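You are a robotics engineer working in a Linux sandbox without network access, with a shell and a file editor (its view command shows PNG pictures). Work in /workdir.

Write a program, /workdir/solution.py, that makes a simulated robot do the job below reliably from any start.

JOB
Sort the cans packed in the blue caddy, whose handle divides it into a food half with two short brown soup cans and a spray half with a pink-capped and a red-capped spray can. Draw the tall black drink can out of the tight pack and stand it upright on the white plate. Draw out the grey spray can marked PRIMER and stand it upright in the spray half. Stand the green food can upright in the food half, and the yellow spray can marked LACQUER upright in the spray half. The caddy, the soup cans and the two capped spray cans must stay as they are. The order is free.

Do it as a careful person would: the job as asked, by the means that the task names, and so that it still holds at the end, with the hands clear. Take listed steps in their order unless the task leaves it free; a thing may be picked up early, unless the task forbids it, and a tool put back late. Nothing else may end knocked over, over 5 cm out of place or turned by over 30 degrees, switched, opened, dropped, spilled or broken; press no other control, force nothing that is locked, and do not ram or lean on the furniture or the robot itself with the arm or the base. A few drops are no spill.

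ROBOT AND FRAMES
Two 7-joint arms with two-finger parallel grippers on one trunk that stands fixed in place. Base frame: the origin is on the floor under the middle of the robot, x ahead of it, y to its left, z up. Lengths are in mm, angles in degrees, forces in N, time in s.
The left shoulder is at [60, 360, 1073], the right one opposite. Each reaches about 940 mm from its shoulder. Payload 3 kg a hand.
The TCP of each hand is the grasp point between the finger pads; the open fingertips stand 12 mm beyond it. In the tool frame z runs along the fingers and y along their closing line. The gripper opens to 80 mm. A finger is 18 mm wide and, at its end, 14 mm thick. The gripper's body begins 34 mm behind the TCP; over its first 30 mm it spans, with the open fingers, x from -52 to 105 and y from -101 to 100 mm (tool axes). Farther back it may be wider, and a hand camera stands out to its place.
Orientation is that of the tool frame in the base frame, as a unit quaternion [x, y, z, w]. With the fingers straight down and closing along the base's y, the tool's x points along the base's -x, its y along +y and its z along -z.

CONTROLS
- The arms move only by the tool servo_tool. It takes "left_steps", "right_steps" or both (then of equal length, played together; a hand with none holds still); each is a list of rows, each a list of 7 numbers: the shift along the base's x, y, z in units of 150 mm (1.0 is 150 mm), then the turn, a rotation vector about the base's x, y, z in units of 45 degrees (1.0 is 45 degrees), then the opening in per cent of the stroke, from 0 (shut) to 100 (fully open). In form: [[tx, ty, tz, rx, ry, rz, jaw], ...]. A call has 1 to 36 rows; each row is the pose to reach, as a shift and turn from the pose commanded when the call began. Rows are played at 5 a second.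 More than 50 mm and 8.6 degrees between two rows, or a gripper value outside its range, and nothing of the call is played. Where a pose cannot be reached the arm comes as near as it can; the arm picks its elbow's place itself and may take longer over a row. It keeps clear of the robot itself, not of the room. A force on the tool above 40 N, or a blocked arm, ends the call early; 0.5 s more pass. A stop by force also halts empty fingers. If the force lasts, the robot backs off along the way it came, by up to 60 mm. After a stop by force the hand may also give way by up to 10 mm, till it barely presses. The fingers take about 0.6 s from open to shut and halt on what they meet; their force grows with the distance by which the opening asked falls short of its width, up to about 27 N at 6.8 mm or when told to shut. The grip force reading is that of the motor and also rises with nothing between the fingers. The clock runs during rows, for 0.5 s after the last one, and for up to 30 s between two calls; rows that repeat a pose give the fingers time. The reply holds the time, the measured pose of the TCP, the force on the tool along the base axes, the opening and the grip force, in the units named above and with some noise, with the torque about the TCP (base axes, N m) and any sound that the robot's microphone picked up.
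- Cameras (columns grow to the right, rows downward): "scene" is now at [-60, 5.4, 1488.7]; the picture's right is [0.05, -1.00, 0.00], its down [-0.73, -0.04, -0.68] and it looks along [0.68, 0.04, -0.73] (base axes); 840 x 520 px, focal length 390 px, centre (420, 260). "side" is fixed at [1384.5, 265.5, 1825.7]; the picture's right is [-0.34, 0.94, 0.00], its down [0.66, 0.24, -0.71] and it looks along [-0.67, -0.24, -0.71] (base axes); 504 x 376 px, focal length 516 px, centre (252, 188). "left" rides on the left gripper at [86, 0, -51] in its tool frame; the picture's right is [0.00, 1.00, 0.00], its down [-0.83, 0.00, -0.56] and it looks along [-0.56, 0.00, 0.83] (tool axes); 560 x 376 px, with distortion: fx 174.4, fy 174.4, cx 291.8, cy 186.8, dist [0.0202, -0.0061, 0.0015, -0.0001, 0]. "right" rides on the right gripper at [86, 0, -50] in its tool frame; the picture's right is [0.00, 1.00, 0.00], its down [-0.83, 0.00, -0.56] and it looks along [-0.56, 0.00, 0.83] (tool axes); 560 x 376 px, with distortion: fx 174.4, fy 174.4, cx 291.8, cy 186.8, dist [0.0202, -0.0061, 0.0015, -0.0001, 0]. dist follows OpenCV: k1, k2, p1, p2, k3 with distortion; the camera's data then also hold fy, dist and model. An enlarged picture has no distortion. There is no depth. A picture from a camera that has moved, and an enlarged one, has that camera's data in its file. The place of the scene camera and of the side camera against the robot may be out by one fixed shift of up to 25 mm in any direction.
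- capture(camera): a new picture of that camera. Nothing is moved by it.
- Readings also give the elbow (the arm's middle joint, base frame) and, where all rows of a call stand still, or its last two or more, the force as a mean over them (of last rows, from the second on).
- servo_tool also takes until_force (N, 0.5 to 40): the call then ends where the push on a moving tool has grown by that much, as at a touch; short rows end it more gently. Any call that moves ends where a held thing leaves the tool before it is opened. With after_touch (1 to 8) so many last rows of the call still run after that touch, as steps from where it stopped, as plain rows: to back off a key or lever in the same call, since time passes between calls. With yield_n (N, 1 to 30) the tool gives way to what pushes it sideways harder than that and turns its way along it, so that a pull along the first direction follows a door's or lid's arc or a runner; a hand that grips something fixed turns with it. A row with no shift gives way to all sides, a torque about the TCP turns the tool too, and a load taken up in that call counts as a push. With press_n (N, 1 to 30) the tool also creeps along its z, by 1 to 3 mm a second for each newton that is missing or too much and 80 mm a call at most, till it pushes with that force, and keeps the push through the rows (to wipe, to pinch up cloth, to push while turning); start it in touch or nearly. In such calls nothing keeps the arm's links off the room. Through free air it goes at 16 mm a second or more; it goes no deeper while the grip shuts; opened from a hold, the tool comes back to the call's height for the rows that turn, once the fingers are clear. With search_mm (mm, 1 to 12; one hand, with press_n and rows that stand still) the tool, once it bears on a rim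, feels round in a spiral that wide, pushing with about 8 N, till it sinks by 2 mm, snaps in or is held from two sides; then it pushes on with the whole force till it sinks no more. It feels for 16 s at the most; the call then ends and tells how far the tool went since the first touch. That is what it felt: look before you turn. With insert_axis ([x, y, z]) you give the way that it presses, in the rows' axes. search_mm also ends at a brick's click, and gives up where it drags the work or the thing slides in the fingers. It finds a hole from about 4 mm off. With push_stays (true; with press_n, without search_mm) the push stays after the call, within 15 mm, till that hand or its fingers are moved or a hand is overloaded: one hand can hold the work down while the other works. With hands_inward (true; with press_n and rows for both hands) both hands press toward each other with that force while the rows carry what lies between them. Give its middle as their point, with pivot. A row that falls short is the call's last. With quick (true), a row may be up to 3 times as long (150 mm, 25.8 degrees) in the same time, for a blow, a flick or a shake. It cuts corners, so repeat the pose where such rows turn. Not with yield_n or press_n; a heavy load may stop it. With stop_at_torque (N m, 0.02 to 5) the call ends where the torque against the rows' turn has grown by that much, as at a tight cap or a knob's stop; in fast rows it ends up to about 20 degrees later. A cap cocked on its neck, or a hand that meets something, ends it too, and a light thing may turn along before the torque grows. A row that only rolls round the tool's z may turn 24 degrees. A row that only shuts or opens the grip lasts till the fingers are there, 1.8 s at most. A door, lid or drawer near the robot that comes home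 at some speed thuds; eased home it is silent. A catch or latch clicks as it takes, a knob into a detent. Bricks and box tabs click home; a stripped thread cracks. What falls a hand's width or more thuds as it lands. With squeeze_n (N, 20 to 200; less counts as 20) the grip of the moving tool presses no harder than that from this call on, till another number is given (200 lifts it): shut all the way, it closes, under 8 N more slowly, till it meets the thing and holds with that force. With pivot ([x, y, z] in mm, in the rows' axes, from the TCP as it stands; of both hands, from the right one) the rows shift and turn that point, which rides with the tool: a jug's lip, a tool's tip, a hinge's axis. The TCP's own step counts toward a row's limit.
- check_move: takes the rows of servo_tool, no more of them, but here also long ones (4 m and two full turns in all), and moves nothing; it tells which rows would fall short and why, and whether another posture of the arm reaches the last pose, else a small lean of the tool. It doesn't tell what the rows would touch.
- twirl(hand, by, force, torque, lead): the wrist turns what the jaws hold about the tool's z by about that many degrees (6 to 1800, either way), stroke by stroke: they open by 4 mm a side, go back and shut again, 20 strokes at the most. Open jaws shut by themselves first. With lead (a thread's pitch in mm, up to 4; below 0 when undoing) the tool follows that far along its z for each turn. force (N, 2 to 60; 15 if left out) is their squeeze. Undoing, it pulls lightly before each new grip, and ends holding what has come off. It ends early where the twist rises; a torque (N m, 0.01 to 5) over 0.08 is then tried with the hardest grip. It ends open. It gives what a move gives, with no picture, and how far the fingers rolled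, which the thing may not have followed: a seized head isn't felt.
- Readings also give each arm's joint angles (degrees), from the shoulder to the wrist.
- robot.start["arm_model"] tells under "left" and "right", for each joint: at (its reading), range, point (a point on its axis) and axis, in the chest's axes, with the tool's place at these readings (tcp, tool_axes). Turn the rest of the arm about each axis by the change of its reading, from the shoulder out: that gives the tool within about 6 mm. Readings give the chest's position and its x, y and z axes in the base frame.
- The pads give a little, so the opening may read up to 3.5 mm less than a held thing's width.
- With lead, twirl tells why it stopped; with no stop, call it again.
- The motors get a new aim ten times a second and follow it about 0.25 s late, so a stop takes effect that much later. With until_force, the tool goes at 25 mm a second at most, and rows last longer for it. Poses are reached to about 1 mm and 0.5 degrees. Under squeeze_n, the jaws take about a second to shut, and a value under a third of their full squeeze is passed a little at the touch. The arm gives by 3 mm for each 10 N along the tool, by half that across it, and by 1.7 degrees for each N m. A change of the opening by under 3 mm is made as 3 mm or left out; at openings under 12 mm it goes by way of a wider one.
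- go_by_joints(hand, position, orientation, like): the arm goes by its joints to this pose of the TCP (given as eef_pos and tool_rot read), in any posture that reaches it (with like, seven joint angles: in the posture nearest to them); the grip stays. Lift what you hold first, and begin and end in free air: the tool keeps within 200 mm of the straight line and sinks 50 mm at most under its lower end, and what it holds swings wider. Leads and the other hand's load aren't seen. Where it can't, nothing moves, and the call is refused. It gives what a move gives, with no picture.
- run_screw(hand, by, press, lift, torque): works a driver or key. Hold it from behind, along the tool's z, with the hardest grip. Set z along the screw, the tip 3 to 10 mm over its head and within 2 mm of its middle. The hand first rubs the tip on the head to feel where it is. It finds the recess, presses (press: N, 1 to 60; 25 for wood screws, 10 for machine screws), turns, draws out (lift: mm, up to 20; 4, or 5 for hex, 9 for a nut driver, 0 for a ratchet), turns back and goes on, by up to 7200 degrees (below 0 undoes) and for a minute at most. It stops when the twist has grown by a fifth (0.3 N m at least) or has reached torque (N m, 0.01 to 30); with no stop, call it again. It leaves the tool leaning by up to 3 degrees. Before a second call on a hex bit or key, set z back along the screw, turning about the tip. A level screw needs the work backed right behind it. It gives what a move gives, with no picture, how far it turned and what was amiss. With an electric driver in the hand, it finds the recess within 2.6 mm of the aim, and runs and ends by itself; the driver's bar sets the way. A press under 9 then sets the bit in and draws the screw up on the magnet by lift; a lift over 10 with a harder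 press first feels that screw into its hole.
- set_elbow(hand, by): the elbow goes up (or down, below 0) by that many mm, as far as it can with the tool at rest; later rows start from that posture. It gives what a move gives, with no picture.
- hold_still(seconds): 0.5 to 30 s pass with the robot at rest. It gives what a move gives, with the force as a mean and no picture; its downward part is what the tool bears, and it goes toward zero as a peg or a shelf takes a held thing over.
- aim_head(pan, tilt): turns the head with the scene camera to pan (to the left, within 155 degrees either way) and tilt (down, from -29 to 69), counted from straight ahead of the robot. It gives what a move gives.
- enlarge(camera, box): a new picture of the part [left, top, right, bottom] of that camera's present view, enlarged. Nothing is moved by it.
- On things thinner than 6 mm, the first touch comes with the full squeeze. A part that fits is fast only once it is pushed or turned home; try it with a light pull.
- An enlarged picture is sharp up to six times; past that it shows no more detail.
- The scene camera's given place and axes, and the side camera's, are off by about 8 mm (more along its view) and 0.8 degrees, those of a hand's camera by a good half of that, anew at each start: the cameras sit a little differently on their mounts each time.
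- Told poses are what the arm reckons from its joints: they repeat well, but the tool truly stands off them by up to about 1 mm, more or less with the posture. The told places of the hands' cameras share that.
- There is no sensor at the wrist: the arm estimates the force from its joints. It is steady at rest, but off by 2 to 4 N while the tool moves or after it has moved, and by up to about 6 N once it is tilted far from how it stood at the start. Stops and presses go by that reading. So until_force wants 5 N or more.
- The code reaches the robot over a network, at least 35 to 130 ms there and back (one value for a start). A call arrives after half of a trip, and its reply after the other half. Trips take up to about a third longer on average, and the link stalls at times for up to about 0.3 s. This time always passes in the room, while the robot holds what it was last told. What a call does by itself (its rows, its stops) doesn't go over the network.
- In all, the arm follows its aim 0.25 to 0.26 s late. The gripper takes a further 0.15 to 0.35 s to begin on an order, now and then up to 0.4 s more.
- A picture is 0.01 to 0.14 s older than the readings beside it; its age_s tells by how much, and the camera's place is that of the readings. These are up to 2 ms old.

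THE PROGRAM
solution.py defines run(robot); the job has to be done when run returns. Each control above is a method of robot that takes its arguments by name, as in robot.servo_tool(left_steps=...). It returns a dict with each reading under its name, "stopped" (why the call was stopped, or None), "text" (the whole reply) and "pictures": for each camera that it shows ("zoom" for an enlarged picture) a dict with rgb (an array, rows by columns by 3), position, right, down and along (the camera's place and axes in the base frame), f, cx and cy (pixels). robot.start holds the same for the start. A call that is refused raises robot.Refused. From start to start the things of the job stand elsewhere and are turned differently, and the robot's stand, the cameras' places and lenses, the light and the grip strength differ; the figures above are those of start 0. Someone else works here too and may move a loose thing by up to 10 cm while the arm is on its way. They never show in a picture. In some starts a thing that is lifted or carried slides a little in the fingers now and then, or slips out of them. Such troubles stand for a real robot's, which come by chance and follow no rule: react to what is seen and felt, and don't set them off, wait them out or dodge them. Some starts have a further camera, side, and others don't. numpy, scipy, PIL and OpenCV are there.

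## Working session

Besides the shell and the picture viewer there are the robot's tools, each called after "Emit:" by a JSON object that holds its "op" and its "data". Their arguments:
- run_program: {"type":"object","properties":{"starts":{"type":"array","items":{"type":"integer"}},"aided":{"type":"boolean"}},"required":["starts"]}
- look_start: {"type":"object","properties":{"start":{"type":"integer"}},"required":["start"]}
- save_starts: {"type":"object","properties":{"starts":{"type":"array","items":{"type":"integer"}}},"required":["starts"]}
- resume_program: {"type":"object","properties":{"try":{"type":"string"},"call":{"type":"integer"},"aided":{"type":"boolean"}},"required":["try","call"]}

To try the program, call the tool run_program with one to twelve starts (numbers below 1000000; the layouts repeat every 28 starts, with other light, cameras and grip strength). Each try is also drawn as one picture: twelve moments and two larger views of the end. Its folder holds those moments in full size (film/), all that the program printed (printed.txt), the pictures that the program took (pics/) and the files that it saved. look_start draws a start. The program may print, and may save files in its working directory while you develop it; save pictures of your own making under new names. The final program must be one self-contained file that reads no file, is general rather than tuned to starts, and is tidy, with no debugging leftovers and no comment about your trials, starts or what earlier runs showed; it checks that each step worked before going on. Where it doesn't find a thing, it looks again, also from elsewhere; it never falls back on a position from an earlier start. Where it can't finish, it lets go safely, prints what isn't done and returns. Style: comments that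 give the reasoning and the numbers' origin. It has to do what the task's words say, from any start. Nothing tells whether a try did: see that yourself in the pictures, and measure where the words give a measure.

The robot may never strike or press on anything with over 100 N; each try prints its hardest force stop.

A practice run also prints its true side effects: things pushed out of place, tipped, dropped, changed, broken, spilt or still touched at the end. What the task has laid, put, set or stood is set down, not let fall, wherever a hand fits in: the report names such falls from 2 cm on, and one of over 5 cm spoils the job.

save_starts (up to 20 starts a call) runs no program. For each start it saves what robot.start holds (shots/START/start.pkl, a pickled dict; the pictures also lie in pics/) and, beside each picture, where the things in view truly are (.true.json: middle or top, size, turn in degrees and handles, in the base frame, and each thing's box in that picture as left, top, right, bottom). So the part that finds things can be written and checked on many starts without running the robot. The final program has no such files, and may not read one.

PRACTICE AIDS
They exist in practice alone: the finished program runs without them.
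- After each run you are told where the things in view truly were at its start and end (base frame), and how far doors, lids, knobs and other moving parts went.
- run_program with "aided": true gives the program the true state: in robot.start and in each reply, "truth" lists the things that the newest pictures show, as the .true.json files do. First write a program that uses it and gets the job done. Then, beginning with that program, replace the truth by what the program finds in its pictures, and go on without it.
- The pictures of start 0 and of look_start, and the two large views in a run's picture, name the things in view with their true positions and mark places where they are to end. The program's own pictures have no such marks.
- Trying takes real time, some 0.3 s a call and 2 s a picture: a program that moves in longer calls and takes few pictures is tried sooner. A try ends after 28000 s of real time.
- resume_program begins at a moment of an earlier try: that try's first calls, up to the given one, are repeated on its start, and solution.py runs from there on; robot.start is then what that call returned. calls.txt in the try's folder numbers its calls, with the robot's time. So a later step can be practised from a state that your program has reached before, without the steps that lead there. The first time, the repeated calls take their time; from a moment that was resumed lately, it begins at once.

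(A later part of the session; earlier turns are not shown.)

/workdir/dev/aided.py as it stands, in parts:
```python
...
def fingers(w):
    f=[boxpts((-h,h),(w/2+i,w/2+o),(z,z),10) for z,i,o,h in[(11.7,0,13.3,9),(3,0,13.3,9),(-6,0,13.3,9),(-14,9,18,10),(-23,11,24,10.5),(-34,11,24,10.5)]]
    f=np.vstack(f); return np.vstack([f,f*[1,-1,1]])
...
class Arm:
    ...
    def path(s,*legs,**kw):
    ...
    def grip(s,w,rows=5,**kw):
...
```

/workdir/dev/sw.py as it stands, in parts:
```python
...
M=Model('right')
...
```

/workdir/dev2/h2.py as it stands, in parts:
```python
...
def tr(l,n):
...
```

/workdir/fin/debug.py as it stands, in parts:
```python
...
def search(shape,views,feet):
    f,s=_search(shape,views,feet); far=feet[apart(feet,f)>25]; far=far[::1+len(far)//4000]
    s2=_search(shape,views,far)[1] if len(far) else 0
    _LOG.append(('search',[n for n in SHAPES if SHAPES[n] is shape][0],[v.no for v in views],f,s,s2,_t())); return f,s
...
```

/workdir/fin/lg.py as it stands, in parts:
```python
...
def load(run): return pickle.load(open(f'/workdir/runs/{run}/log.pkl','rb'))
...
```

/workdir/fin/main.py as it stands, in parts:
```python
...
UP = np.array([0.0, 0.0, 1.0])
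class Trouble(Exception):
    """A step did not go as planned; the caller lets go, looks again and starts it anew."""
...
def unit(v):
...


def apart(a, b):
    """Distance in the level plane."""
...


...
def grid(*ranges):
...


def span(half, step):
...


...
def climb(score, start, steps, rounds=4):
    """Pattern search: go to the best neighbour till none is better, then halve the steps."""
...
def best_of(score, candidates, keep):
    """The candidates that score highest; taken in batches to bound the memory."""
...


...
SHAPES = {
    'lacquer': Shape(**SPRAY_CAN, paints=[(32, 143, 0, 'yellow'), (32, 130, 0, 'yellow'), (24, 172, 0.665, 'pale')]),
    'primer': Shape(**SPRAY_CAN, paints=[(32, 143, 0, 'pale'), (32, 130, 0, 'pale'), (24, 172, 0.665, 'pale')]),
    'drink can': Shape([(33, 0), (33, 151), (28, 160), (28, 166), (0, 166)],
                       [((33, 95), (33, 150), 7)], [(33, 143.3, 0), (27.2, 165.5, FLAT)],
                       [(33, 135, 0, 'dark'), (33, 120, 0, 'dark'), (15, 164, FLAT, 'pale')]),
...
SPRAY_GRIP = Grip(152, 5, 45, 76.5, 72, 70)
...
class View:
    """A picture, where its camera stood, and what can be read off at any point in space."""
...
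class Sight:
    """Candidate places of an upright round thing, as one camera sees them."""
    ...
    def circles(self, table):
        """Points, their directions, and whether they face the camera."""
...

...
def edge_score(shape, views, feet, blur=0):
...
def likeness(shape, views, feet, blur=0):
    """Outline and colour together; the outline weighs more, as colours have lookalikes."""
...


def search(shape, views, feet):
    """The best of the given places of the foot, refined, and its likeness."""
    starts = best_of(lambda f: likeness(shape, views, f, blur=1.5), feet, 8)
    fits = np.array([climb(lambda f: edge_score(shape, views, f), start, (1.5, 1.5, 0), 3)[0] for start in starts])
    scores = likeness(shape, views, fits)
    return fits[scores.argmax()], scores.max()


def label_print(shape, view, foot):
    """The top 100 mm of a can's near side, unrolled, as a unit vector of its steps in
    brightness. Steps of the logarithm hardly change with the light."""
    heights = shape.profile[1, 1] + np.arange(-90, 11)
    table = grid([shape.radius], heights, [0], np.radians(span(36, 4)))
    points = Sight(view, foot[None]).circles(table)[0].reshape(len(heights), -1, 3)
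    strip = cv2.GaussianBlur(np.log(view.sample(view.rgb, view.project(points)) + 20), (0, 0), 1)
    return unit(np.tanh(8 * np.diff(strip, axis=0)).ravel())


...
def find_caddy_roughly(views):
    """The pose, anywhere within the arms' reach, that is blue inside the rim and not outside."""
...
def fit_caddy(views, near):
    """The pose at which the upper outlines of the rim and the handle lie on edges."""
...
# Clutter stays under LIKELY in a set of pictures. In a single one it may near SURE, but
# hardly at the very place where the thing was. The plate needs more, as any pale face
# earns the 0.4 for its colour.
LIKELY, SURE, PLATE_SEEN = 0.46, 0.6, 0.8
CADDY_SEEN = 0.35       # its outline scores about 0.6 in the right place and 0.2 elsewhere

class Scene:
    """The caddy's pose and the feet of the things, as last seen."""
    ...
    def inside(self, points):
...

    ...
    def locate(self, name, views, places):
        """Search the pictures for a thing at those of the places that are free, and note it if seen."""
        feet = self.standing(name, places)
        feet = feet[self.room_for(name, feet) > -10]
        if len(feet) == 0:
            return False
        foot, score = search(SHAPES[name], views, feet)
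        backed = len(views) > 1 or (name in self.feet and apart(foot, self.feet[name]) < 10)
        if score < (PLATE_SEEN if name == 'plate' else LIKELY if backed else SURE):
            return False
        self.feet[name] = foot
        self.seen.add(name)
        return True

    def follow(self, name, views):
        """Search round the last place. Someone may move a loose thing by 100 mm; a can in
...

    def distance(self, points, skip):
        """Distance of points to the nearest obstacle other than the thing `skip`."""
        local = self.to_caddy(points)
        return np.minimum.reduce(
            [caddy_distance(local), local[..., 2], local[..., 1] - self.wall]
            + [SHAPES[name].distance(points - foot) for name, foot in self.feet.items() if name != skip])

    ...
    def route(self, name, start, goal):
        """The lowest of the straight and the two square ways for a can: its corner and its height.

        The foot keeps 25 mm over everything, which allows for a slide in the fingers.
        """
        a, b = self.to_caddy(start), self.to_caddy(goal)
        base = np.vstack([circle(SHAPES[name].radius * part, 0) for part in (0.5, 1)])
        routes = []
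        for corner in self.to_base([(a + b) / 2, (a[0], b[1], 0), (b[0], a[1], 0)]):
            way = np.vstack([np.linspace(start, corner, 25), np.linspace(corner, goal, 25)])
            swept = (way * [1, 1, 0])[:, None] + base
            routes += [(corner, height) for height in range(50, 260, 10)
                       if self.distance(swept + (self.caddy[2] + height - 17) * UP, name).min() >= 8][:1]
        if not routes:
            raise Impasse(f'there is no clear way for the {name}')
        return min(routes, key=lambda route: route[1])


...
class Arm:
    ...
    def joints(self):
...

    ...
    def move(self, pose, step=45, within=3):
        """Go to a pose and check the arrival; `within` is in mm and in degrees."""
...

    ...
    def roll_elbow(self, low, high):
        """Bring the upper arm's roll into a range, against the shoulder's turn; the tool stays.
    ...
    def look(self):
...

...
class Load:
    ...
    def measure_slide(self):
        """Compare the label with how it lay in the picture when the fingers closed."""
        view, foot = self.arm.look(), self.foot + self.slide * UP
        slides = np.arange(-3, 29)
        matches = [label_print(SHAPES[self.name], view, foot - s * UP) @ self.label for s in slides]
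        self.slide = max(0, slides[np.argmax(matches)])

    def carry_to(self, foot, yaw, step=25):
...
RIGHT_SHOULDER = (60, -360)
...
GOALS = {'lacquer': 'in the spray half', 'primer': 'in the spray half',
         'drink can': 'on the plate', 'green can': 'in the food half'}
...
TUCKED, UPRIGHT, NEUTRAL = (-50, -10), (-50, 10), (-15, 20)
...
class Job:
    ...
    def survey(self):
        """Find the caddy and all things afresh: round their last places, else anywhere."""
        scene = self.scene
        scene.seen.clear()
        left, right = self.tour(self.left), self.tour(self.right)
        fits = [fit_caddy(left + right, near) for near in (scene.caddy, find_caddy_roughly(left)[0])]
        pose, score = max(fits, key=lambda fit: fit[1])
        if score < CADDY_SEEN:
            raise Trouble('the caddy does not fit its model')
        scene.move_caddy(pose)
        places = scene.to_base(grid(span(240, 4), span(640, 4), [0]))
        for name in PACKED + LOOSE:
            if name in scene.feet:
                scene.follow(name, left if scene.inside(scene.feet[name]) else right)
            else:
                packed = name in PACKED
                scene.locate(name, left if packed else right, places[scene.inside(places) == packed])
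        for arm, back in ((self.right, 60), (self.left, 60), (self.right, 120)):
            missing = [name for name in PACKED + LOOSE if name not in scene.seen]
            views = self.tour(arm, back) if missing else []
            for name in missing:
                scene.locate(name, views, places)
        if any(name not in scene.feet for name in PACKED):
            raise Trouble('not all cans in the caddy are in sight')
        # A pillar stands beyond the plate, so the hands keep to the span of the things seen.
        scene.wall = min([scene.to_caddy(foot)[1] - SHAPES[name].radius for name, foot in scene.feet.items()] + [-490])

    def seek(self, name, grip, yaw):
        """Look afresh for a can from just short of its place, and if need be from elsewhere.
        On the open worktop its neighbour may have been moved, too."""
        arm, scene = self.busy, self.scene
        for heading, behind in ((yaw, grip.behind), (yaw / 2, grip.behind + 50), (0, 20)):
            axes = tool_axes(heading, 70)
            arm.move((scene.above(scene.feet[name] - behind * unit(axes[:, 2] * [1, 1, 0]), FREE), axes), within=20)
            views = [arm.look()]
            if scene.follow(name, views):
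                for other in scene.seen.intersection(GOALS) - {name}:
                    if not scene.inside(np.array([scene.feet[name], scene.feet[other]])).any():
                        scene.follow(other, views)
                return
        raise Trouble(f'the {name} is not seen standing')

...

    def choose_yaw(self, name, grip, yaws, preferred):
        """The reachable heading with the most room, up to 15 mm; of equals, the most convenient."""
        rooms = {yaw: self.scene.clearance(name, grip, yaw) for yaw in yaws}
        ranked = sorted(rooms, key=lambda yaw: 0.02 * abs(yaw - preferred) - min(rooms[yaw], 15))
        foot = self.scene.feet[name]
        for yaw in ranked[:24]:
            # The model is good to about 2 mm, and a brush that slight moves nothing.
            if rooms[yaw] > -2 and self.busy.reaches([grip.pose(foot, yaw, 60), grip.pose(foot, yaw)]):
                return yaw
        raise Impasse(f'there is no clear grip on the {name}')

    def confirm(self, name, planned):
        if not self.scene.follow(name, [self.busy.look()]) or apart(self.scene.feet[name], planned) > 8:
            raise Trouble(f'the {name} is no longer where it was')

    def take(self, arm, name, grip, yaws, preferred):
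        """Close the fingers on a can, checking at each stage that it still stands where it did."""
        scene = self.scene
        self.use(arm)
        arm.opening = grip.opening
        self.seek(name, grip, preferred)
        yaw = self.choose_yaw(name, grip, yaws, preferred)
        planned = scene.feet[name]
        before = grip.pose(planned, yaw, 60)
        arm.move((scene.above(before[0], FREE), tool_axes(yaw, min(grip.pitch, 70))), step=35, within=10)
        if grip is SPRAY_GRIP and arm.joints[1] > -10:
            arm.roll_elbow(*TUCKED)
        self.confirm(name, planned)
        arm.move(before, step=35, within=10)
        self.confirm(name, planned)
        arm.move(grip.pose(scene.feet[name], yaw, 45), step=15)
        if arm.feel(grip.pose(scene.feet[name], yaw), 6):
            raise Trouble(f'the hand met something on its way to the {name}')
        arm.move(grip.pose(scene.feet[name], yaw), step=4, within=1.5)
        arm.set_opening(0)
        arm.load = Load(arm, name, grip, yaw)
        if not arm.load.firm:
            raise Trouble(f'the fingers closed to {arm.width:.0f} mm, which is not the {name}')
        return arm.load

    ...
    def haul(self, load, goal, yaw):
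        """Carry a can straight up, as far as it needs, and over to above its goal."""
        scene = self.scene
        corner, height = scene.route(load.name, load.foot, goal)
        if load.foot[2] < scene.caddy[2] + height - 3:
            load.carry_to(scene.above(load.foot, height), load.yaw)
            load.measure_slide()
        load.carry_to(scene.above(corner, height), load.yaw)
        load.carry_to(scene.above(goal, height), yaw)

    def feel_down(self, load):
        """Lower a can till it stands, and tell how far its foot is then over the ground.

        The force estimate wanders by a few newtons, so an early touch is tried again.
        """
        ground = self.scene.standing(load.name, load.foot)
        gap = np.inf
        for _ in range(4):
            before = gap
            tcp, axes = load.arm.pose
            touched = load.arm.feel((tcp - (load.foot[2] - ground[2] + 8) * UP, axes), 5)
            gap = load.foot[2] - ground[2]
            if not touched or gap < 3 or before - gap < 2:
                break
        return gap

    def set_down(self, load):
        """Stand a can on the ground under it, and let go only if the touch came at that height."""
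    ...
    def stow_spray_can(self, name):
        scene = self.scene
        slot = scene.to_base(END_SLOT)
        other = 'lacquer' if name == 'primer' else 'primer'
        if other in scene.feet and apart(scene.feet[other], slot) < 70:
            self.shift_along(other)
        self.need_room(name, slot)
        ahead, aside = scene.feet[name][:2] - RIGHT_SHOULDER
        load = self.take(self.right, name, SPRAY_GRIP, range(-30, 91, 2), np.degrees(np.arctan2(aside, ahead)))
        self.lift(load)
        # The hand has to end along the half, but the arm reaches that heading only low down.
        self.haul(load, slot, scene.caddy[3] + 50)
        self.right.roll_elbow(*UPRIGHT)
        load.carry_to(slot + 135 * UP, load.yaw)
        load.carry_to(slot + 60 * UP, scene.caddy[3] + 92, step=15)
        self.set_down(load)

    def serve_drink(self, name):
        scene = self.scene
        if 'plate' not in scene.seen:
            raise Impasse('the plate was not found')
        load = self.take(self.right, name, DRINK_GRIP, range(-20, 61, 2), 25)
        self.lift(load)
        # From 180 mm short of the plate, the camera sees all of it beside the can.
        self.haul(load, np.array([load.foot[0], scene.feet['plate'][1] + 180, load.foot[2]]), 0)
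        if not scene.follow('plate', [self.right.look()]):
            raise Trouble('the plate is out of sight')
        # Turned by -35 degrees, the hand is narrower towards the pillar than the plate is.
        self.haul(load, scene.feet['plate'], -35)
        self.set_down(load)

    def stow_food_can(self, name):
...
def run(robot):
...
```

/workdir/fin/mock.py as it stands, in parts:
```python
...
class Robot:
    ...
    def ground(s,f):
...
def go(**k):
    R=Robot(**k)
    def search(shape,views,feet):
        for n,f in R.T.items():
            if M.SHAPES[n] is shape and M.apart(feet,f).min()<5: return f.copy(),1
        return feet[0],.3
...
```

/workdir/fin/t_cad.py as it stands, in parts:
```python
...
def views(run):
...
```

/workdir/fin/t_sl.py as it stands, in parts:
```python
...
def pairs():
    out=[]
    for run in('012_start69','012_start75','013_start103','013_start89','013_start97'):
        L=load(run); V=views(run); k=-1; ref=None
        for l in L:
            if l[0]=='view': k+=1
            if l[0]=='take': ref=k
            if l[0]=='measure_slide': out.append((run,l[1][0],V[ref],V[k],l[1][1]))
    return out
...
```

```bash
cd /workdir/fin; cat > t_cf.py <<'EOF'
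from t_sl import *
for run in('012_start69','012_start75','013_start103','013_start89','013_start97'):
    L=load(run); V=views(run); S=[l for l in L if l[0] in('search','choose_yaw')]; k=0
    for i,l in enumerate(S):
        if l[0]=='choose_yaw' and len(S)>i+2 and S[i+2][0]=='search' and len(S[i+2][2])==1 and len(S[i+1][2])==1:
            k+=1
            if k>9: break
            n=l[1][0]; sh=M.SHAPES[n]; hi,lo=S[i+1],S[i+2]; v=V[lo[2][0]]; f=hi[3]
            near=M.grid(M.span(3,1),M.span(3,1),[0]); loc=lambda f:M.likeness(sh,[v],f+near).max()
            fw=M.unit((f-v.eye)*[1,1,0]); sd=np.cross(M.UP,fw); d=lo[3]-f
            print(run[4:],n[:5],v.no,f'hi {hi[4]:.2f} lo {lo[4]:.2f} along {d@fw:.1f} side {d@sd:.1f} local {loc(f):.2f} | along',*[f'{loc(f+fw*a):.2f}' for a in(-30,-20,-12,12,20,30)],'| side',*[f'{loc(f+sd*a):.2f}' for a in(-20,-10,10,20)])
EOF
python3 t_cf.py
```

```text
start69 lacqu 12 hi 1.02 lo 0.91 along 0.4 side 0.6 local 0.91 | along 0.30 0.45 0.60 0.67 0.51 0.39 | side 0.31 0.49 0.56 0.37
start69 lacqu 19 hi 1.00 lo 1.03 along -0.4 side -0.0 local 1.03 | along 0.08 0.19 0.41 0.28 0.07 0.10 | side 0.25 0.35 0.35 0.24
start69 lacqu 23 hi 0.94 lo 0.77 along -0.4 side -0.0 local 0.78 | along 0.11 0.10 0.29 0.28 0.12 0.10 | side 0.15 0.20 0.24 0.16
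start69 prime 28 hi 0.92 lo 0.79 along 0.5 side 0.1 local 0.79 | along 0.18 0.29 0.48 0.62 0.55 0.47 | side 0.38 0.50 0.46 0.39
start69 prime 34 hi 0.94 lo 0.81 along 0.0 side 0.0 local 0.81 | along 0.19 0.34 0.45 0.66 0.54 0.45 | side 0.36 0.54 0.40 0.45
start69 prime 40 hi 0.95 lo 0.79 along -0.5 side -0.6 local 0.79 | along 0.17 0.33 0.45 0.68 0.56 0.45 | side 0.40 0.52 0.50 0.50
start69 prime 46 hi 0.94 lo 0.78 along 0.3 side -0.2 local 0.77 | along 0.17 0.36 0.43 0.66 0.55 0.45 | side 0.36 0.48 0.49 0.49
start75 lacqu 24 hi 0.90 lo 0.58 along 32.1 side -7.8 local 0.39 | along 0.31 0.40 0.42 0.37 0.42 0.48 | side 0.30 0.25 0.19 0.16
start75 lacqu 27 hi 0.88 lo 0.59 along 48.9 side -11.4 local 0.38 | along 0.29 0.41 0.43 0.40 0.47 0.49 | side 0.32 0.26 0.18 0.15
start75 lacqu 30 hi 0.91 lo 0.59 along 31.7 side -7.7 local 0.39 | along 0.31 0.40 0.41 0.37 0.45 0.47 | side 0.31 0.26 0.18 0.15
start75 lacqu 33 hi 0.88 lo 0.61 along 28.4 side -7.0 local 0.40 | along 0.30 0.38 0.42 0.43 0.52 0.53 | side 0.33 0.26 0.18 0.17
start75 lacqu 36 hi 0.89 lo 0.61 along 49.8 side -11.0 local 0.39 | along 0.32 0.39 0.42 0.40 0.48 0.50 | side 0.31 0.25 0.20 0.15
start103 lacqu 14 hi 0.90 lo 0.69 along 1.9 side 0.1 local 0.70 | along 0.22 0.33 0.40 0.69 0.61 0.47 | side 0.43 0.49 0.34 0.27
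start103 lacqu 21 hi 0.72 lo 0.76 along 0.0 side -0.4 local 0.76 | along 0.14 0.14 0.38 0.19 0.09 0.06 | side 0.15 0.22 0.17 0.11
start103 prime 26 hi 1.02 lo 0.85 along 0.9 side -1.3 local 0.86 | along 0.21 0.34 0.43 0.68 0.55 0.48 | side 0.44 0.56 0.45 0.39
start103 drink 33 hi 0.86 lo 0.89 along 1.6 side 0.9 local 0.88 | along 0.42 0.51 0.55 0.72 0.42 0.19 | side 0.41 0.52 0.50 0.30
start103 green 41 hi 0.64 lo 0.66 along -2.1 side -0.6 local 0.66 | along 0.12 0.26 0.41 0.32 0.19 0.16 | side 0.24 0.34 0.31 0.17
start103 green 54 hi 0.66 lo 0.71 along 48.7 side -55.0 local 0.29 | along 0.25 0.20 0.18 0.29 0.17 0.25 | side 0.23 0.06 0.25 0.21
start103 green 65 hi 0.61 lo 0.70 along 2.4 side -0.5 local 0.70 | along 0.25 0.27 0.35 0.33 0.29 0.27 | side 0.23 0.39 0.36 0.21
start89 lacqu 14 hi 0.89 lo 0.90 along 1.9 side -0.3 local 0.89 | along 0.28 0.39 0.55 0.73 0.53 0.46 | side 0.40 0.52 0.53 0.43
start89 lacqu 21 hi 0.82 lo 0.83 along 0.4 side 0.0 local 0.82 | along 0.06 0.14 0.29 0.23 0.06 0.04 | side 0.21 0.26 0.24 0.17
start89 lacqu 33 hi 0.81 lo 0.78 along 0.8 side -0.4 local 0.74 | along 0.08 0.07 0.26 0.23 0.10 0.05 | side 0.14 0.21 0.19 0.12
start89 prime 38 hi 1.01 lo 0.77 along 1.6 side -0.4 local 0.76 | along 0.14 0.27 0.42 0.62 0.55 0.50 | side 0.36 0.50 0.42 0.30
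start89 drink 45 hi 0.90 lo 0.91 along -0.3 side 0.1 local 0.90 | along 0.40 0.51 0.52 0.66 0.34 0.20 | side 0.39 0.55 0.48 0.34
start89 green 53 hi 0.67 lo 0.69 along 0.4 side 0.3 local 0.66 | along 0.13 0.21 0.35 0.37 0.29 0.23 | side 0.30 0.35 0.39 0.24
start97 lacqu 14 hi 1.02 lo 0.86 along 3.0 side -0.7 local 0.85 | along 0.28 0.43 0.50 0.78 0.63 0.49 | side 0.41 0.53 0.48 0.42
start97 lacqu 21 hi 0.88 lo 0.94 along 0.0 side 0.4 local 0.94 | along 0.17 0.19 0.43 0.24 0.06 0.06 | side 0.25 0.31 0.31 0.17
start97 prime 26 hi 1.03 lo 0.71 along 9.9 side -3.4 local 0.66 | along 0.20 0.37 0.49 0.70 0.54 0.47 | side 0.41 0.50 0.39 0.38
start97 prime 37 hi 1.05 lo 0.72 along 12.8 side -4.0 local 0.58 | along 0.24 0.34 0.45 0.71 0.57 0.50 | side 0.40 0.45 0.30 0.30
start97 prime 48 hi 1.03 lo 0.70 along 10.4 side -2.7 local 0.69 | along 0.21 0.38 0.48 0.70 0.53 0.45 | side 0.42 0.51 0.41 0.35
start97 prime 59 hi 1.05 lo 0.72 along 12.6 side -4.2 local 0.59 | along 0.22 0.34 0.49 0.72 0.58 0.49 | side 0.41 0.48 0.33 0.35
start97 prime 70 hi 1.04 lo 0.72 along 10.2 side -3.6 local 0.62 | along 0.22 0.35 0.48 0.71 0.57 0.48 | side 0.41 0.49 0.36 0.34
start97 prime 81 hi 1.04 lo 0.70 along 12.1 side -4.2 local 0.63 | along 0.22 0.33 0.46 0.70 0.55 0.47 | side 0.42 0.50 0.37 0.33
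start97 prime 92 hi 1.05 lo 0.71 along 9.3 side -2.9 local 0.64 | along 0.21 0.35 0.51 0.70 0.54 0.47 | side 0.42 0.49 0.38 0.33
```

```bash
cd /workdir/fin; python3 lg.py 012_start75 | head -50 | cut -c1-170; cat > t_cf2.py <<'EOF'
from t_sl import *
for run in('012_start69','012_start75','013_start103','013_start89','013_start97'):
    L=load(run); V=views(run); S=[l for l in L if l[0] in('search','choose_yaw')]; k=0
    for i,l in enumerate(S):
        if l[0]=='choose_yaw' and len(S)>i+2 and S[i+2][0]=='search' and len(S[i+2][2])==1 and len(S[i+1][2])==1:
            k+=1
            if k>6: break
            n=l[1][0]; sh=M.SHAPES[n]; hi,lo=S[i+1],S[i+2]; v=V[lo[2][0]]; vh=V[hi[2][0]]; f=hi[3]
            o=f'{run[4:]} {n[:5]} {v.no} hi {f.round(1)} '
            for vs in([v],[v,vh]):
                st=M.best_of(lambda p:M.edge_score(sh,vs,p,1.5),f+M.grid(M.span(12,2),M.span(12,2),M.span(10,2)),4)
                b,s=max((M.climb(lambda p:M.edge_score(sh,vs,p),s,(1.5,1.5,1.5),3) for s in st),key=lambda r:r[1])
                o+=f'| {(b-f).round(1)} {M.likeness(sh,vs,b[None])[0]:.2f} '
            print(o)
EOF
python3 t_cf2.py
```

```text
9 find_caddy [585.  212.5 691.2   4. ]
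38 see red c v2 [-14.1  28.6] 0.26/0.20
38 see pink  v2 [-63.1 122.8] 0.29/0.18
38 see prime v2 [-74.4 -36.9] 0.53/0.45
38 see drink v2 [-73.5  33.3] 0.66/0.43
38 see soup  v2 [-73.4 114.8] 0.64/0.60
38 see soup  v2 [ -75.  -118.1] 0.60/0.58
38 see lacqu v6 [-119.3 -354. ] 0.71/0.35
38 see green v6 [ -49.6 -234.7] 0.62/0.37
38 see plate v6 [  42.7 -433. ] 1.06/0.73
57 see red c v10 [62.6 56.3] 0.58/0.51
57 see pink  v10 [ 53.1 124.3] 0.79/0.61
57 see prime v10 [-65.  -26.3] 0.86/0.42
69 see red c v14 [66.1 56.8] 0.38/0.30
86 see red c v18 [60.8 51.3] 0.69/0.41
86 survey [687.81 138.56 836.31   1.81]
95 see green v22 [ -45.9 -228.3] 0.65/0.53
95 see plate v22 [  44.9 -431.1] 1.10/0.75
95 see lacqu v22 [-117.  -351.4] 0.84/0.35
95 choose_yaw ('lacquer', 14, 15.6)
98 see lacqu v23 [-116.3 -352.9] 0.90/0.38
101 see lacqu v24 [ -83.3 -353.6] 0.58/0.53
105 see green v25 [ -47.  -226.8] 0.56/0.37
105 see plate v25 [  43.8 -431.9] 1.09/0.70
105 see lacqu v25 [-118.2 -351.7] 0.86/0.36
105 choose_yaw ('lacquer', 14, 15.3)
109 see lacqu v26 [-115.9 -353.2] 0.88/0.38
112 see lacqu v27 [ -65.7 -354. ] 0.59/0.59
116 see green v28 [ -47.4 -227.9] 0.54/0.43
116 see plate v28 [  42.7 -431.5] 1.08/0.63
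116 see lacqu v28 [-118.2 -351.7] 0.81/0.36
116 choose_yaw ('lacquer', 14, 15.3)
119 see lacqu v29 [-116.3 -352.9] 0.91/0.39
122 see lacqu v30 [ -83.7 -353.6] 0.59/0.54
126 see green v31 [ -46.3 -226. ] 0.54/0.39
126 see plate v31 [  43.8 -431.5] 1.08/0.69
126 see lacqu v31 [-118.2 -351.4] 0.81/0.35
126 choose_yaw ('lacquer', 14, 15.6)
129 see lacqu v32 [-115.9 -352.9] 0.88/0.40
132 see lacqu v33 [ -86.7 -353.6] 0.61/0.52
136 see green v34 [ -47.  -227.9] 0.60/0.40
136 see plate v34 [  43.  -431.5] 1.11/0.72
136 see lacqu v34 [-118.5 -351.7] 0.87/0.35
136 choose_yaw ('lacquer', 14, 15.3)
140 see lacqu v35 [-116.3 -353.2] 0.89/0.39
142 see lacqu v36 [ -65.3 -353.6] 0.61/0.60
147 see lacqu v37 [ -99.  -272.6] 0.30/0.27
147 see green v37 [ -48.1 -236.5] 0.70/0.34
147 see plate v37 [  44.5 -436. ] 0.79/0.68
147 see prime v37 [-63.8 -27. ] 1.04/0.52
start69 lacqu 12 hi [727.2   4.4 839.9] | [ 1.   1.4 -0.9] 0.98 | [ 0.5  0.9 -0.9] 1.01 
start69 lacqu 19 hi [690.  125.7 843.9] | [-0.4  0.4  0.2] 1.03 | [ 0.1  0.  -0.2] 1.02 
start69 lacqu 23 hi [688.7 171.3 843.9] | [ 0.1  0.  -0.9] 0.78 | [0. 0. 0.] 0.86 
start69 prime 28 hi [560.7 203.8 843.9] | [ 1.2  1.1 -0.8] 0.83 | [ 0.8  0.6 -0.8] 0.88 
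start69 prime 34 hi [560.1 202.6 843.9] | [ 0.9  0.9 -0.8] 0.85 | [ 0.4  0.8 -0.8] 0.91 
start69 prime 40 hi [564.4 210.  843.9] | [ 0.9  0.1 -0.9] 0.86 | [ 0.9  0.4 -0.9] 0.92 
start75 lacqu 24 hi [ 571.5 -214.3  836.3] | [-3.2 -0.5  4. ] 0.78 | [-4.4 -0.8  4. ] 0.85 
start75 lacqu 27 hi [ 571.9 -214.7  836.3] | [0.4 0.  3.6] 0.83 | [-3.9 -0.4  3.6] 0.86 
start75 lacqu 30 hi [ 571.5 -214.3  836.3] | [0.4 0.  4. ] 0.81 | [-3.9 -0.8  3.6] 0.85 
start75 lacqu 33 hi [ 571.9 -214.3  836.3] | [-1.5 -1.1  3.2] 0.79 | [-3.2 -0.8  3.2] 0.86 
start75 lacqu 36 hi [ 571.5 -214.7  836.3] | [1.  0.  3.6] 0.83 | [-3.5 -0.4  3.5] 0.86 
start103 lacqu 14 hi [ 568.7 -215.1  838.9] | [1.5 0.8 1.2] 0.81 | [-0.5  0.   0.9] 0.83 
start103 lacqu 21 hi [741.4  18.5 842.9] | [-0.4 -0.4  0.4] 0.76 | [-0.5  0.   0.9] 0.74 
start103 prime 26 hi [610.6 104.6 842.9] | [ 1.9 -0.1  0. ] 0.86 | [ 0.5 -0.4  0. ] 0.92 
start103 drink 33 hi [613.2 175.6 842.9] | [0.1 1.1 0.4] 0.89 | [-1.   0.4  0.8] 0.87 
start103 green 41 hi [637.4 -97.3 838.9] | [-1.1  1.9  0.2] 0.67 | [ 0.4 -0.8 -1.6] 0.66 
start103 green 54 hi [ 638.8 -109.   838.4] | [ 0.4 -9.9 -9.5] 0.39 | [ 1.1 -1.2 -3. ] 0.49 
start89 lacqu 14 hi [814.8 -61.5 839.9] | [ 2.5  0.5 -0.4] 0.92 | [ 0.5  0.  -0.4] 0.89 
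start89 lacqu 21 hi [788.9  76.9 843.9] | [ 0.8  0.  -1.2] 0.84 | [ 0.5  0.  -1. ] 0.83 
start89 lacqu 33 hi [787.9  95.1 843.6] | [ 0.8 -0.4 -0.8] 0.78 | [ 0.5 -0.4 -0.9] 0.79 
start89 prime 38 hi [661.2 154.9 843.6] | [1.  0.5 0.8] 0.81 | [-0.4 -0.4  0.8] 0.90 
start89 drink 45 hi [663.9 227.3 843.6] | [-0.4  0.   0. ] 0.91 | [ 0.1  0.  -0.1] 0.90 
start89 green 53 hi [621.1 -44.4 839.6] | [ 0.5 -1.4 -1. ] 0.74 | [ 2.4 -2.5 -3. ] 0.70 
start97 lacqu 14 hi [728.4   4.9 838.4] | [ 1.6 -0.4  1.1] 0.97 | [-0.5 -0.9  1.2] 0.98 
start97 lacqu 21 hi [691.2 121.  842.4] | [-0.8  0.   1.2] 0.94 | [-1.   0.   1.8] 0.91 
start97 prime 26 hi [562.3 204.6 842.4] | [ 0.5 -0.8  1.6] 0.88 | [-1.1 -1.2  1.6] 0.94 
start97 prime 37 hi [562.1 204.5 842. ] | [ 1.1 -0.4  2.4] 0.87 | [-0.9 -1.2  2. ] 0.93 
start97 prime 48 hi [562.3 203.9 842.5] | [0.8 0.4 1.2] 0.87 | [-0.8 -0.8  1.5] 0.95 
start97 prime 59 hi [562.7 204.8 841.9] | [ 0.8 -0.8  2. ] 0.90 | [-1.1 -1.6  2. ] 0.94 
```

```bash
cd /workdir/fin; cat > t_cf3.py <<'EOF'
from t_sl import *
T={'012_start69':(620,240),'013_start103':(670,140),'013_start89':(720,190),'013_start97':(620,240)}
for run,C in T.items():
    L=load(run); V=views(run); C=np.array([*C,839.3,0]); k=0; prev=None
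    for l in L:
        if l[0]=='search' and l[1]=='red cap' and len(l[2])==4 and k<3:
            k+=1; a=l[2][0]; left,right=V[a:a+4],V[a+4:a+8]
            if left[0].side!='left' or len(right)<4 or right[-1].side!='right': continue
            print(run[4:],a,*[f'{(M.fit_caddy(vs,C)[0]-C).round(1)}' for vs in(left,right,left+right)])
EOF
python3 t_cf3.py
```

```text
start69 2 [-0.2  0.1  0.6 -0.1] [ 0.  -0.6  1.3 -0.1] [ 0.   0.1  0.6 -0.1]
start103 4 [ 1.1  0.8 -0.1 -0.1] [ 0.6 -0.8  0.1 -0.2] [ 1.2  0.2 -0.4 -0.2]
start103 44 [ 1.5  0.8 -0.2 -0.4] [ 2.3 -0.2 -1.1 -0.4] [ 2.1  0.2 -0.8 -0.4]
start103 55 [ 1.3  0.2  0.2 -0.4] [ 2.2 -0.4 -1.2 -0.4] [ 2.1  0.  -0.8 -0.4]
start89 4 [-0.8  0.9 -0.2  0.1] [-2.2  0.2  3.   0.6] [-1.4  1.1  0.6  0.5]
start89 23 [ 0.5  1.6 -0.7  0.1] [-1.7  0.2  2.2  0.6] [-0.4  1.4  0.2  0.4]
start89 58 [ 0.9  0.8 -1.1 -0.1] [-1.1  0.6  1.8  0.6] [ 0.5  0.9 -0.6  0.2]
start97 4 [ 0.8 -0.5 -0.2 -0.1] [ 4.6  0.6 -2.2 -0.7] [ 2.1 -0.8 -0.9 -0.3]
start97 27 [ 1.3 -0.7 -0.9 -0.2] [ 4.8  0.8 -3.4 -0.6] [ 2.3 -0.6 -1.4 -0.2]
start97 38 [ 0.8 -0.8 -0.4 -0.2] [ 4.8  0.8 -2.6 -0.7] [ 2.1 -0.6 -0.8 -0.2]
```

```bash
cd /workdir/dev2; cat > h30.py <<'EOF'
import sys; sys.path.insert(0,'../fin')
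from h2 import load,tr,np
import main as M
from PIL import Image
ims=[]
for run in('006_start0','007_start3','008_start5','008_start13'):
    L=load(run); P=[tr(l,'plate') for l in L if tr(l,'plate') is not None][-1]
    for l in L:
        if l['tag'].startswith('drink') and l['tag'].split('_')[-1] in('way','over','low'):
            v=M.View(l['pic']); v.eye,v.axes,v.open=l['v'].eye,l['v'].axes,l['v'].open
            G=P+M.grid(M.span(120,3),M.span(120,3),[0]); f,s=M.search(M.SHAPES['plate'],[v],G); s2=M.search(M.SHAPES['plate'],[v],G[M.apart(G,P)>40])[1]
            print(run,l['tag'],(l['p']-P).round(),(f-P).round(1),round(s,2),round(s2,2))
            if l['tag'].endswith('over'): ims.append(l['pic']['rgb'])
Image.fromarray(np.hstack(ims)).save('../v/o.png')
EOF
python3 h30.py
```

```text
006_start0 drink_way [  0. 223. 296.] [ 3.4 -1.1  0. ] 1.16 0.67
006_start0 drink_over [ -2.   2. 206.] [ 1.1 -1.1  0. ] 0.86 0.71
006_start0 drink_low [ -2.   0. 168.] [ 1.9 -0.8  0. ] 0.77 0.69Traceback (most recent call last):
  File "/workdir/dev2/h30.py", line 7, in <module>
    L=load(run); P=[tr(l,'plate') for l in L if tr(l,'plate') is not None][-1]
                   ~~~~~~~~~~~~~~~~~~~~~~~~~~~~~~~~~~~~~~~~~~~~~~~~~~~~~~~^^^^
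IndexError: list index out of range
```

View /workdir/v/o.png

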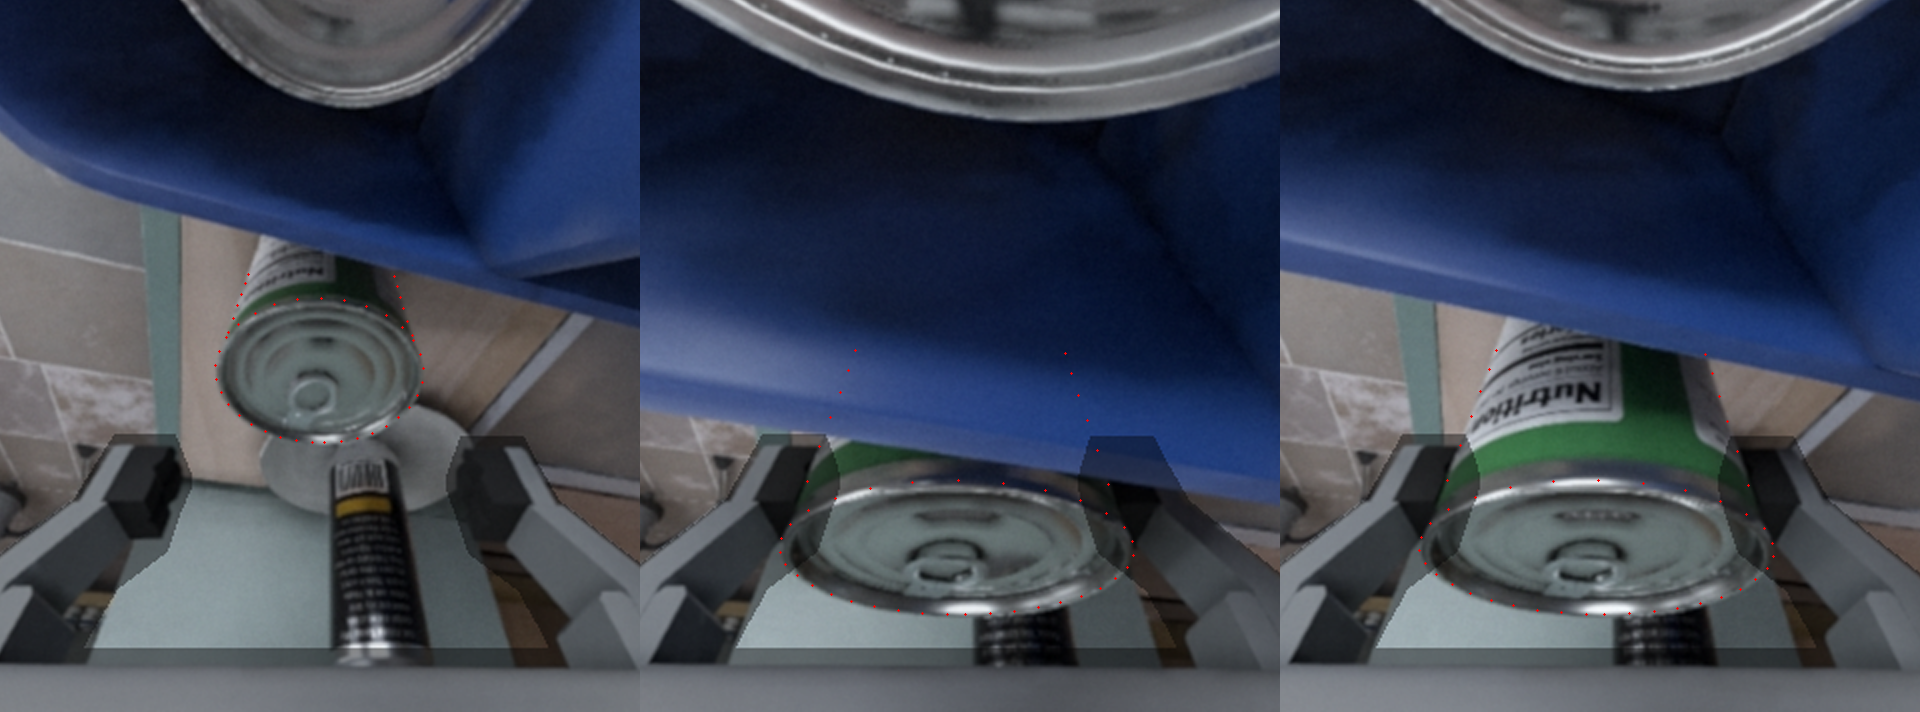

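```bash
cd /workdir/fin; cp main.py main_v2.py; python3 - <<'EOF'
s=open('main.py').read()
def rep(a,b,n=1):
    global s
    assert s.count(a)==n,(s.count(a),a)
    s=s.replace(a,b)

rep('''def search(shape, views, feet):
    """The best of the given places of the foot, refined, and its likeness."""
    starts = best_of(lambda f: likeness(shape, views, f, blur=1.5), feet, 8)
    fits = np.array([climb(lambda f: edge_score(shape, views, f), start, (1.5, 1.5, 0), 3)[0] for start in starts])
''','''def search(shape, views, feet, steps=(1.5, 1.5, 0)):
    """The best of the given places of the foot, refined, and its likeness."""
    starts = best_of(lambda f: likeness(shape, views, f, blur=1.5), feet, 8)
    fits = np.array([climb(lambda f: edge_score(shape, views, f), start, steps, 3)[0] for start in starts])
''')

rep('''    """The top 100 mm of a can's near side, unrolled, as a unit vector of its steps in
    brightness. Steps of the logarithm hardly change with the light."""
    heights = shape.profile[1, 1] + np.arange(-90, 11)
    table = grid([shape.radius], heights, [0], np.radians(span(36, 4)))
    points = Sight(view, foot[None]).circles(table)[0].reshape(len(heights), -1, 3)
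''','''    """A band over the top edge of a can's near side, which the caddy never hides, unrolled
    into a unit vector of its steps in brightness. Steps of the logarithm hardly change
    with the light."""
    run = np.cumsum([0, *np.linalg.norm(np.diff(shape.profile, axis=0), axis=1)])
    radii, heights = (np.interp(run[1] + np.arange(-15, 20), run, column) for column in shape.profile.T)
    table = np.array([(r, h, 0, angle) for r, h in zip(radii, heights) for angle in np.radians(span(36, 4))])
    points = Sight(view, foot[None]).circles(table)[0].reshape(len(heights), -1, 3)
''')

rep('''        """Compare the label with how it lay in the picture when the fingers closed."""
        view, foot = self.arm.look(), self.foot + self.slide * UP
        slides = np.arange(-3, 29)
        matches = [label_print(SHAPES[self.name], view, foot - s * UP) @ self.label for s in slides]
        self.slide = max(0, slides[np.argmax(matches)])
''','''        """Find the height at which the outline fits and the label looks as it did in the grip."""
        shape, view, slides = SHAPES[self.name], self.arm.look(), np.arange(-3, 29)
        feet = self.foot + np.outer(self.slide - slides, UP)
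        matches = edge_score(shape, [view], feet) + [label_print(shape, view, foot) @ self.label for foot in feet]
        self.slide = max(0, slides[matches.argmax()])
''')

rep('''# hardly at the very place where the thing was. The plate needs more, as any pale face
# earns the 0.4 for its colour.
LIKELY, SURE, PLATE_SEEN = 0.46, 0.6, 0.8
''','''# hardly at the very place where the thing was. The plate needs more, as any pale face
# earns the 0.4 for its colour.
LIKELY, SURE, PLATE_EXTRA = 0.46, 0.6, 0.2
''')
rep('''        if score < (PLATE_SEEN if name == 'plate' else LIKELY if backed else SURE):
''','''        if score < (LIKELY if backed else SURE) + PLATE_EXTRA * (name == 'plate'):
''')

rep('''    def distance(self, points, skip):
''','''    def unmoved(self, name, view):
        """Whether a can is still in its place, seen from close by. In so flat a view a
        millimetre in height passes for several in distance, so the height is left free."""
        around = self.feet[name] + grid(span(45, 3), span(45, 3), span(3, 3))
        foot, score = search(SHAPES[name], [view], around, steps=(1.5, 1.5, 1.5))
        return score > LIKELY and apart(foot, self.feet[name]) < 8

    def distance(self, points, skip):
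''')

rep('''        The foot keeps 25 mm over everything, which allows for a slide in the fingers.
''','''        The foot keeps 25 mm over everything, which allows for a slide in the fingers, and
        does not sink on the way, in case something has been moved into it.
''')
rep('''for height in range(50, 260, 10)
''','''for height in range(max(50, round(a[2])), 260, 10)
''')

rep('''        fits = [fit_caddy(left + right, near) for near in (scene.caddy, find_caddy_roughly(left)[0])]
''','''        fits = [fit_caddy(left, near) for near in (scene.caddy, find_caddy_roughly(left)[0])]
''')

rep('''        """Look afresh for a can from just short of its place, and if need be from elsewhere.
        On the open worktop its neighbour may have been moved, too."""
''','''        """Look afresh for a can from just short of its place, and if need be from elsewhere."""
''')
rep('''            views = [arm.look()]
            if scene.follow(name, views):
                for other in scene.seen.intersection(GOALS) - {name}:
                    if not scene.inside(np.array([scene.feet[name], scene.feet[other]])).any():
                        scene.follow(other, views)
                return
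''','''            if scene.follow(name, [arm.look()]):
                return
''')

rep('''    def confirm(self, name, planned):
        if not self.scene.follow(name, [self.busy.look()]) or apart(self.scene.feet[name], planned) > 8:
            raise Trouble(f'the {name} is no longer where it was')

''','')
rep('''        if grip is SPRAY_GRIP and arm.joints[1] > -10:
            arm.roll_elbow(*TUCKED)
        self.confirm(name, planned)
        arm.move(before, step=35, within=10)
        self.confirm(name, planned)
''','''        # With the upper arm leaning back, for a can near the trunk, the elbow stays in by itself.
        if grip is SPRAY_GRIP and arm.joints[1] > -10:
            arm.roll_elbow(*TUCKED)
        if not scene.follow(name, [arm.look()]) or apart(scene.feet[name], planned) > 8:
            raise Trouble(f'the {name} is no longer where it was')
        arm.move(before, step=35, within=10)
        if not scene.unmoved(name, arm.look()):
            raise Trouble(f'the {name} is no longer in front of the fingers')
''')

rep('''        """Carry a can straight up, as far as it needs, and over to above its goal."""
''','''        """Carry a can straight up, as far as it needs, and over to above its goal. The hand
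        turns only on the second leg, so that the wrist does not swing towards the pillar."""
''')

rep('''        The force estimate wanders by a few newtons, so an early touch is tried again.
''','''        The force estimate wanders by a few newtons, so an early touch is tried again. The
        aim lies 8 mm deeper than the can would need if it had not slid at all.
''')
rep('''(tcp - (load.foot[2] - ground[2] + 8) * UP, axes), 5)''','''(tcp - (load.foot[2] + load.slide - ground[2] + 8) * UP, axes), 5)''')

rep('''        ahead, aside = scene.feet[name][:2] - RIGHT_SHOULDER
''','''        # Pointing straight away from the shoulder, the hand leaves the elbow where it is.
        ahead, aside = scene.feet[name][:2] - RIGHT_SHOULDER
''')

rep('''        if not scene.follow('plate', [self.right.look()]):
            raise Trouble('the plate is out of sight')
        # Turned by -35 degrees, the hand is narrower towards the pillar than the plate is.
        self.haul(load, scene.feet['plate'], -35)
        self.set_down(load)
''','''        for _ in range(4):
            if not scene.follow('plate', [self.right.look()]):
                break
            if apart(load.foot, scene.feet['plate']) < 8:
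                self.set_down(load)
                return
            # Turned by -35 degrees, the hand is narrower towards the pillar than the plate is.
            self.haul(load, scene.feet['plate'], -35)
        raise Trouble('the plate is not seen under the drink can')
''')
open('main.py','w').write(s)
EOF
sed -i 's/def search(shape,views,feet):/def search(shape,views,feet,**k):/; s/_search(shape,views,feet)/_search(shape,views,feet,**k)/; s/_search(shape,views,far)/_search(shape,views,far,**k)/' debug.py mock.py
cat > t_cf4.py <<'EOF'
from t_sl import *
import time
for run in('012_start69','012_start75','013_start103','013_start89','013_start97'):
    L=load(run); V=views(run); S=[l for l in L if l[0] in('search','choose_yaw')]; k=0
    for i,l in enumerate(S):
        if l[0]=='choose_yaw' and len(S)>i+2 and S[i+2][0]=='search' and len(S[i+2][2])==1 and len(S[i+1][2])==1:
            k+=1
            if k>7 or (k>2 and '75' in run): break
            n=l[1][0]; sh=M.SHAPES[n]; hi,lo=S[i+1],S[i+2]; v=V[lo[2][0]]; f=hi[3]; t=time.time()
            b,s=M.search(sh,[v],f+M.grid(M.span(45,3),M.span(45,3),M.span(3,3)),steps=(1.5,1.5,1.5)); t=time.time()-t
            sc=M.Scene(None); o=''
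            for d in((15,0),(-15,0),(0,15),(0,-15),(60,0),(-60,0),(0,80),(0,-80)): sc.feet[n]=f+[*d,0]; o+='X' if sc.unmoved(n,v) else '.'
            print(run[4:],n[:5],v.no,(b-f).round(1),round(s,2),o,round(t,1))
EOF
python3 t_cf4.py
```

```text
start69 lacqu 12 [ 1.1  1.5 -1.1] 0.98 ........ 0.1
start69 lacqu 19 [-0.4  0.4  0.4] 1.03 ........ 0.1
start69 lacqu 23 [ 0.   0.  -0.4] 0.78 ........ 0.1
start69 prime 28 [ 1.5  1.1 -0.8] 0.83 ........ 0.1
start69 prime 34 [ 0.8  0.8 -0.8] 0.85 ........ 0.1
start69 prime 40 [ 0.8  0.  -0.8] 0.86 ........ 0.1
start69 prime 46 [ 1.9  1.9 -1.1] 0.84 ........ 0.1
start75 lacqu 24 [-2.6 -0.4  3.8] 0.79 ........ 0.1
start75 lacqu 27 [0.4 0.  3.8] 0.83 ........ 0.1
start103 lacqu 14 [1.9 0.8 1.1] 0.81 ........ 0.1
start103 lacqu 21 [-0.4 -0.4  0.4] 0.76 ........ 0.2
start103 prime 26 [ 1.5 -0.4  0. ] 0.85 ........ 0.1
start103 drink 33 [0.  1.1 0.4] 0.89 ........ 0.1
start103 green 41 [ 0.4 -2.6 -2.6] 0.67 ........ 0.1
start103 green 54 [-28.9 -43.1   6. ] 0.5 ........ 0.1
start103 green 65 [ 3.8 -4.5 -1.9] 0.71 ........ 0.1
start89 lacqu 14 [ 2.2  0.4 -0.4] 0.91 ........ 0.1
start89 lacqu 21 [ 0.8  0.  -0.8] 0.84 ........ 0.1
start89 lacqu 33 [ 0.8 -0.4 -0.8] 0.78 ........ 0.1
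start89 prime 38 [1.1 0.8 0.8] 0.81 ........ 0.1
start89 drink 45 [-0.4  0.   0. ] 0.91 ........ 0.1
start89 green 53 [ 2.6 -4.5 -3.8] 0.75 ........ 0.1
start97 lacqu 14 [ 1.5 -0.4  1.1] 0.98 ........ 0.1
start97 lacqu 21 [-0.8  0.   1.5] 0.95 ........ 0.1
start97 prime 26 [ 0.8 -0.8  1.5] 0.88 ........ 0.1
start97 prime 37 [ 1.1 -0.4  2.2] 0.87 ........ 0.1
start97 prime 48 [0.4 0.  1.5] 0.87 ........ 0.1
start97 prime 59 [ 0.8 -0.8  1.9] 0.89 ........ 0.1
start97 prime 70 [ 0.8 -0.8  1.5] 0.88 ........ 0.1
```

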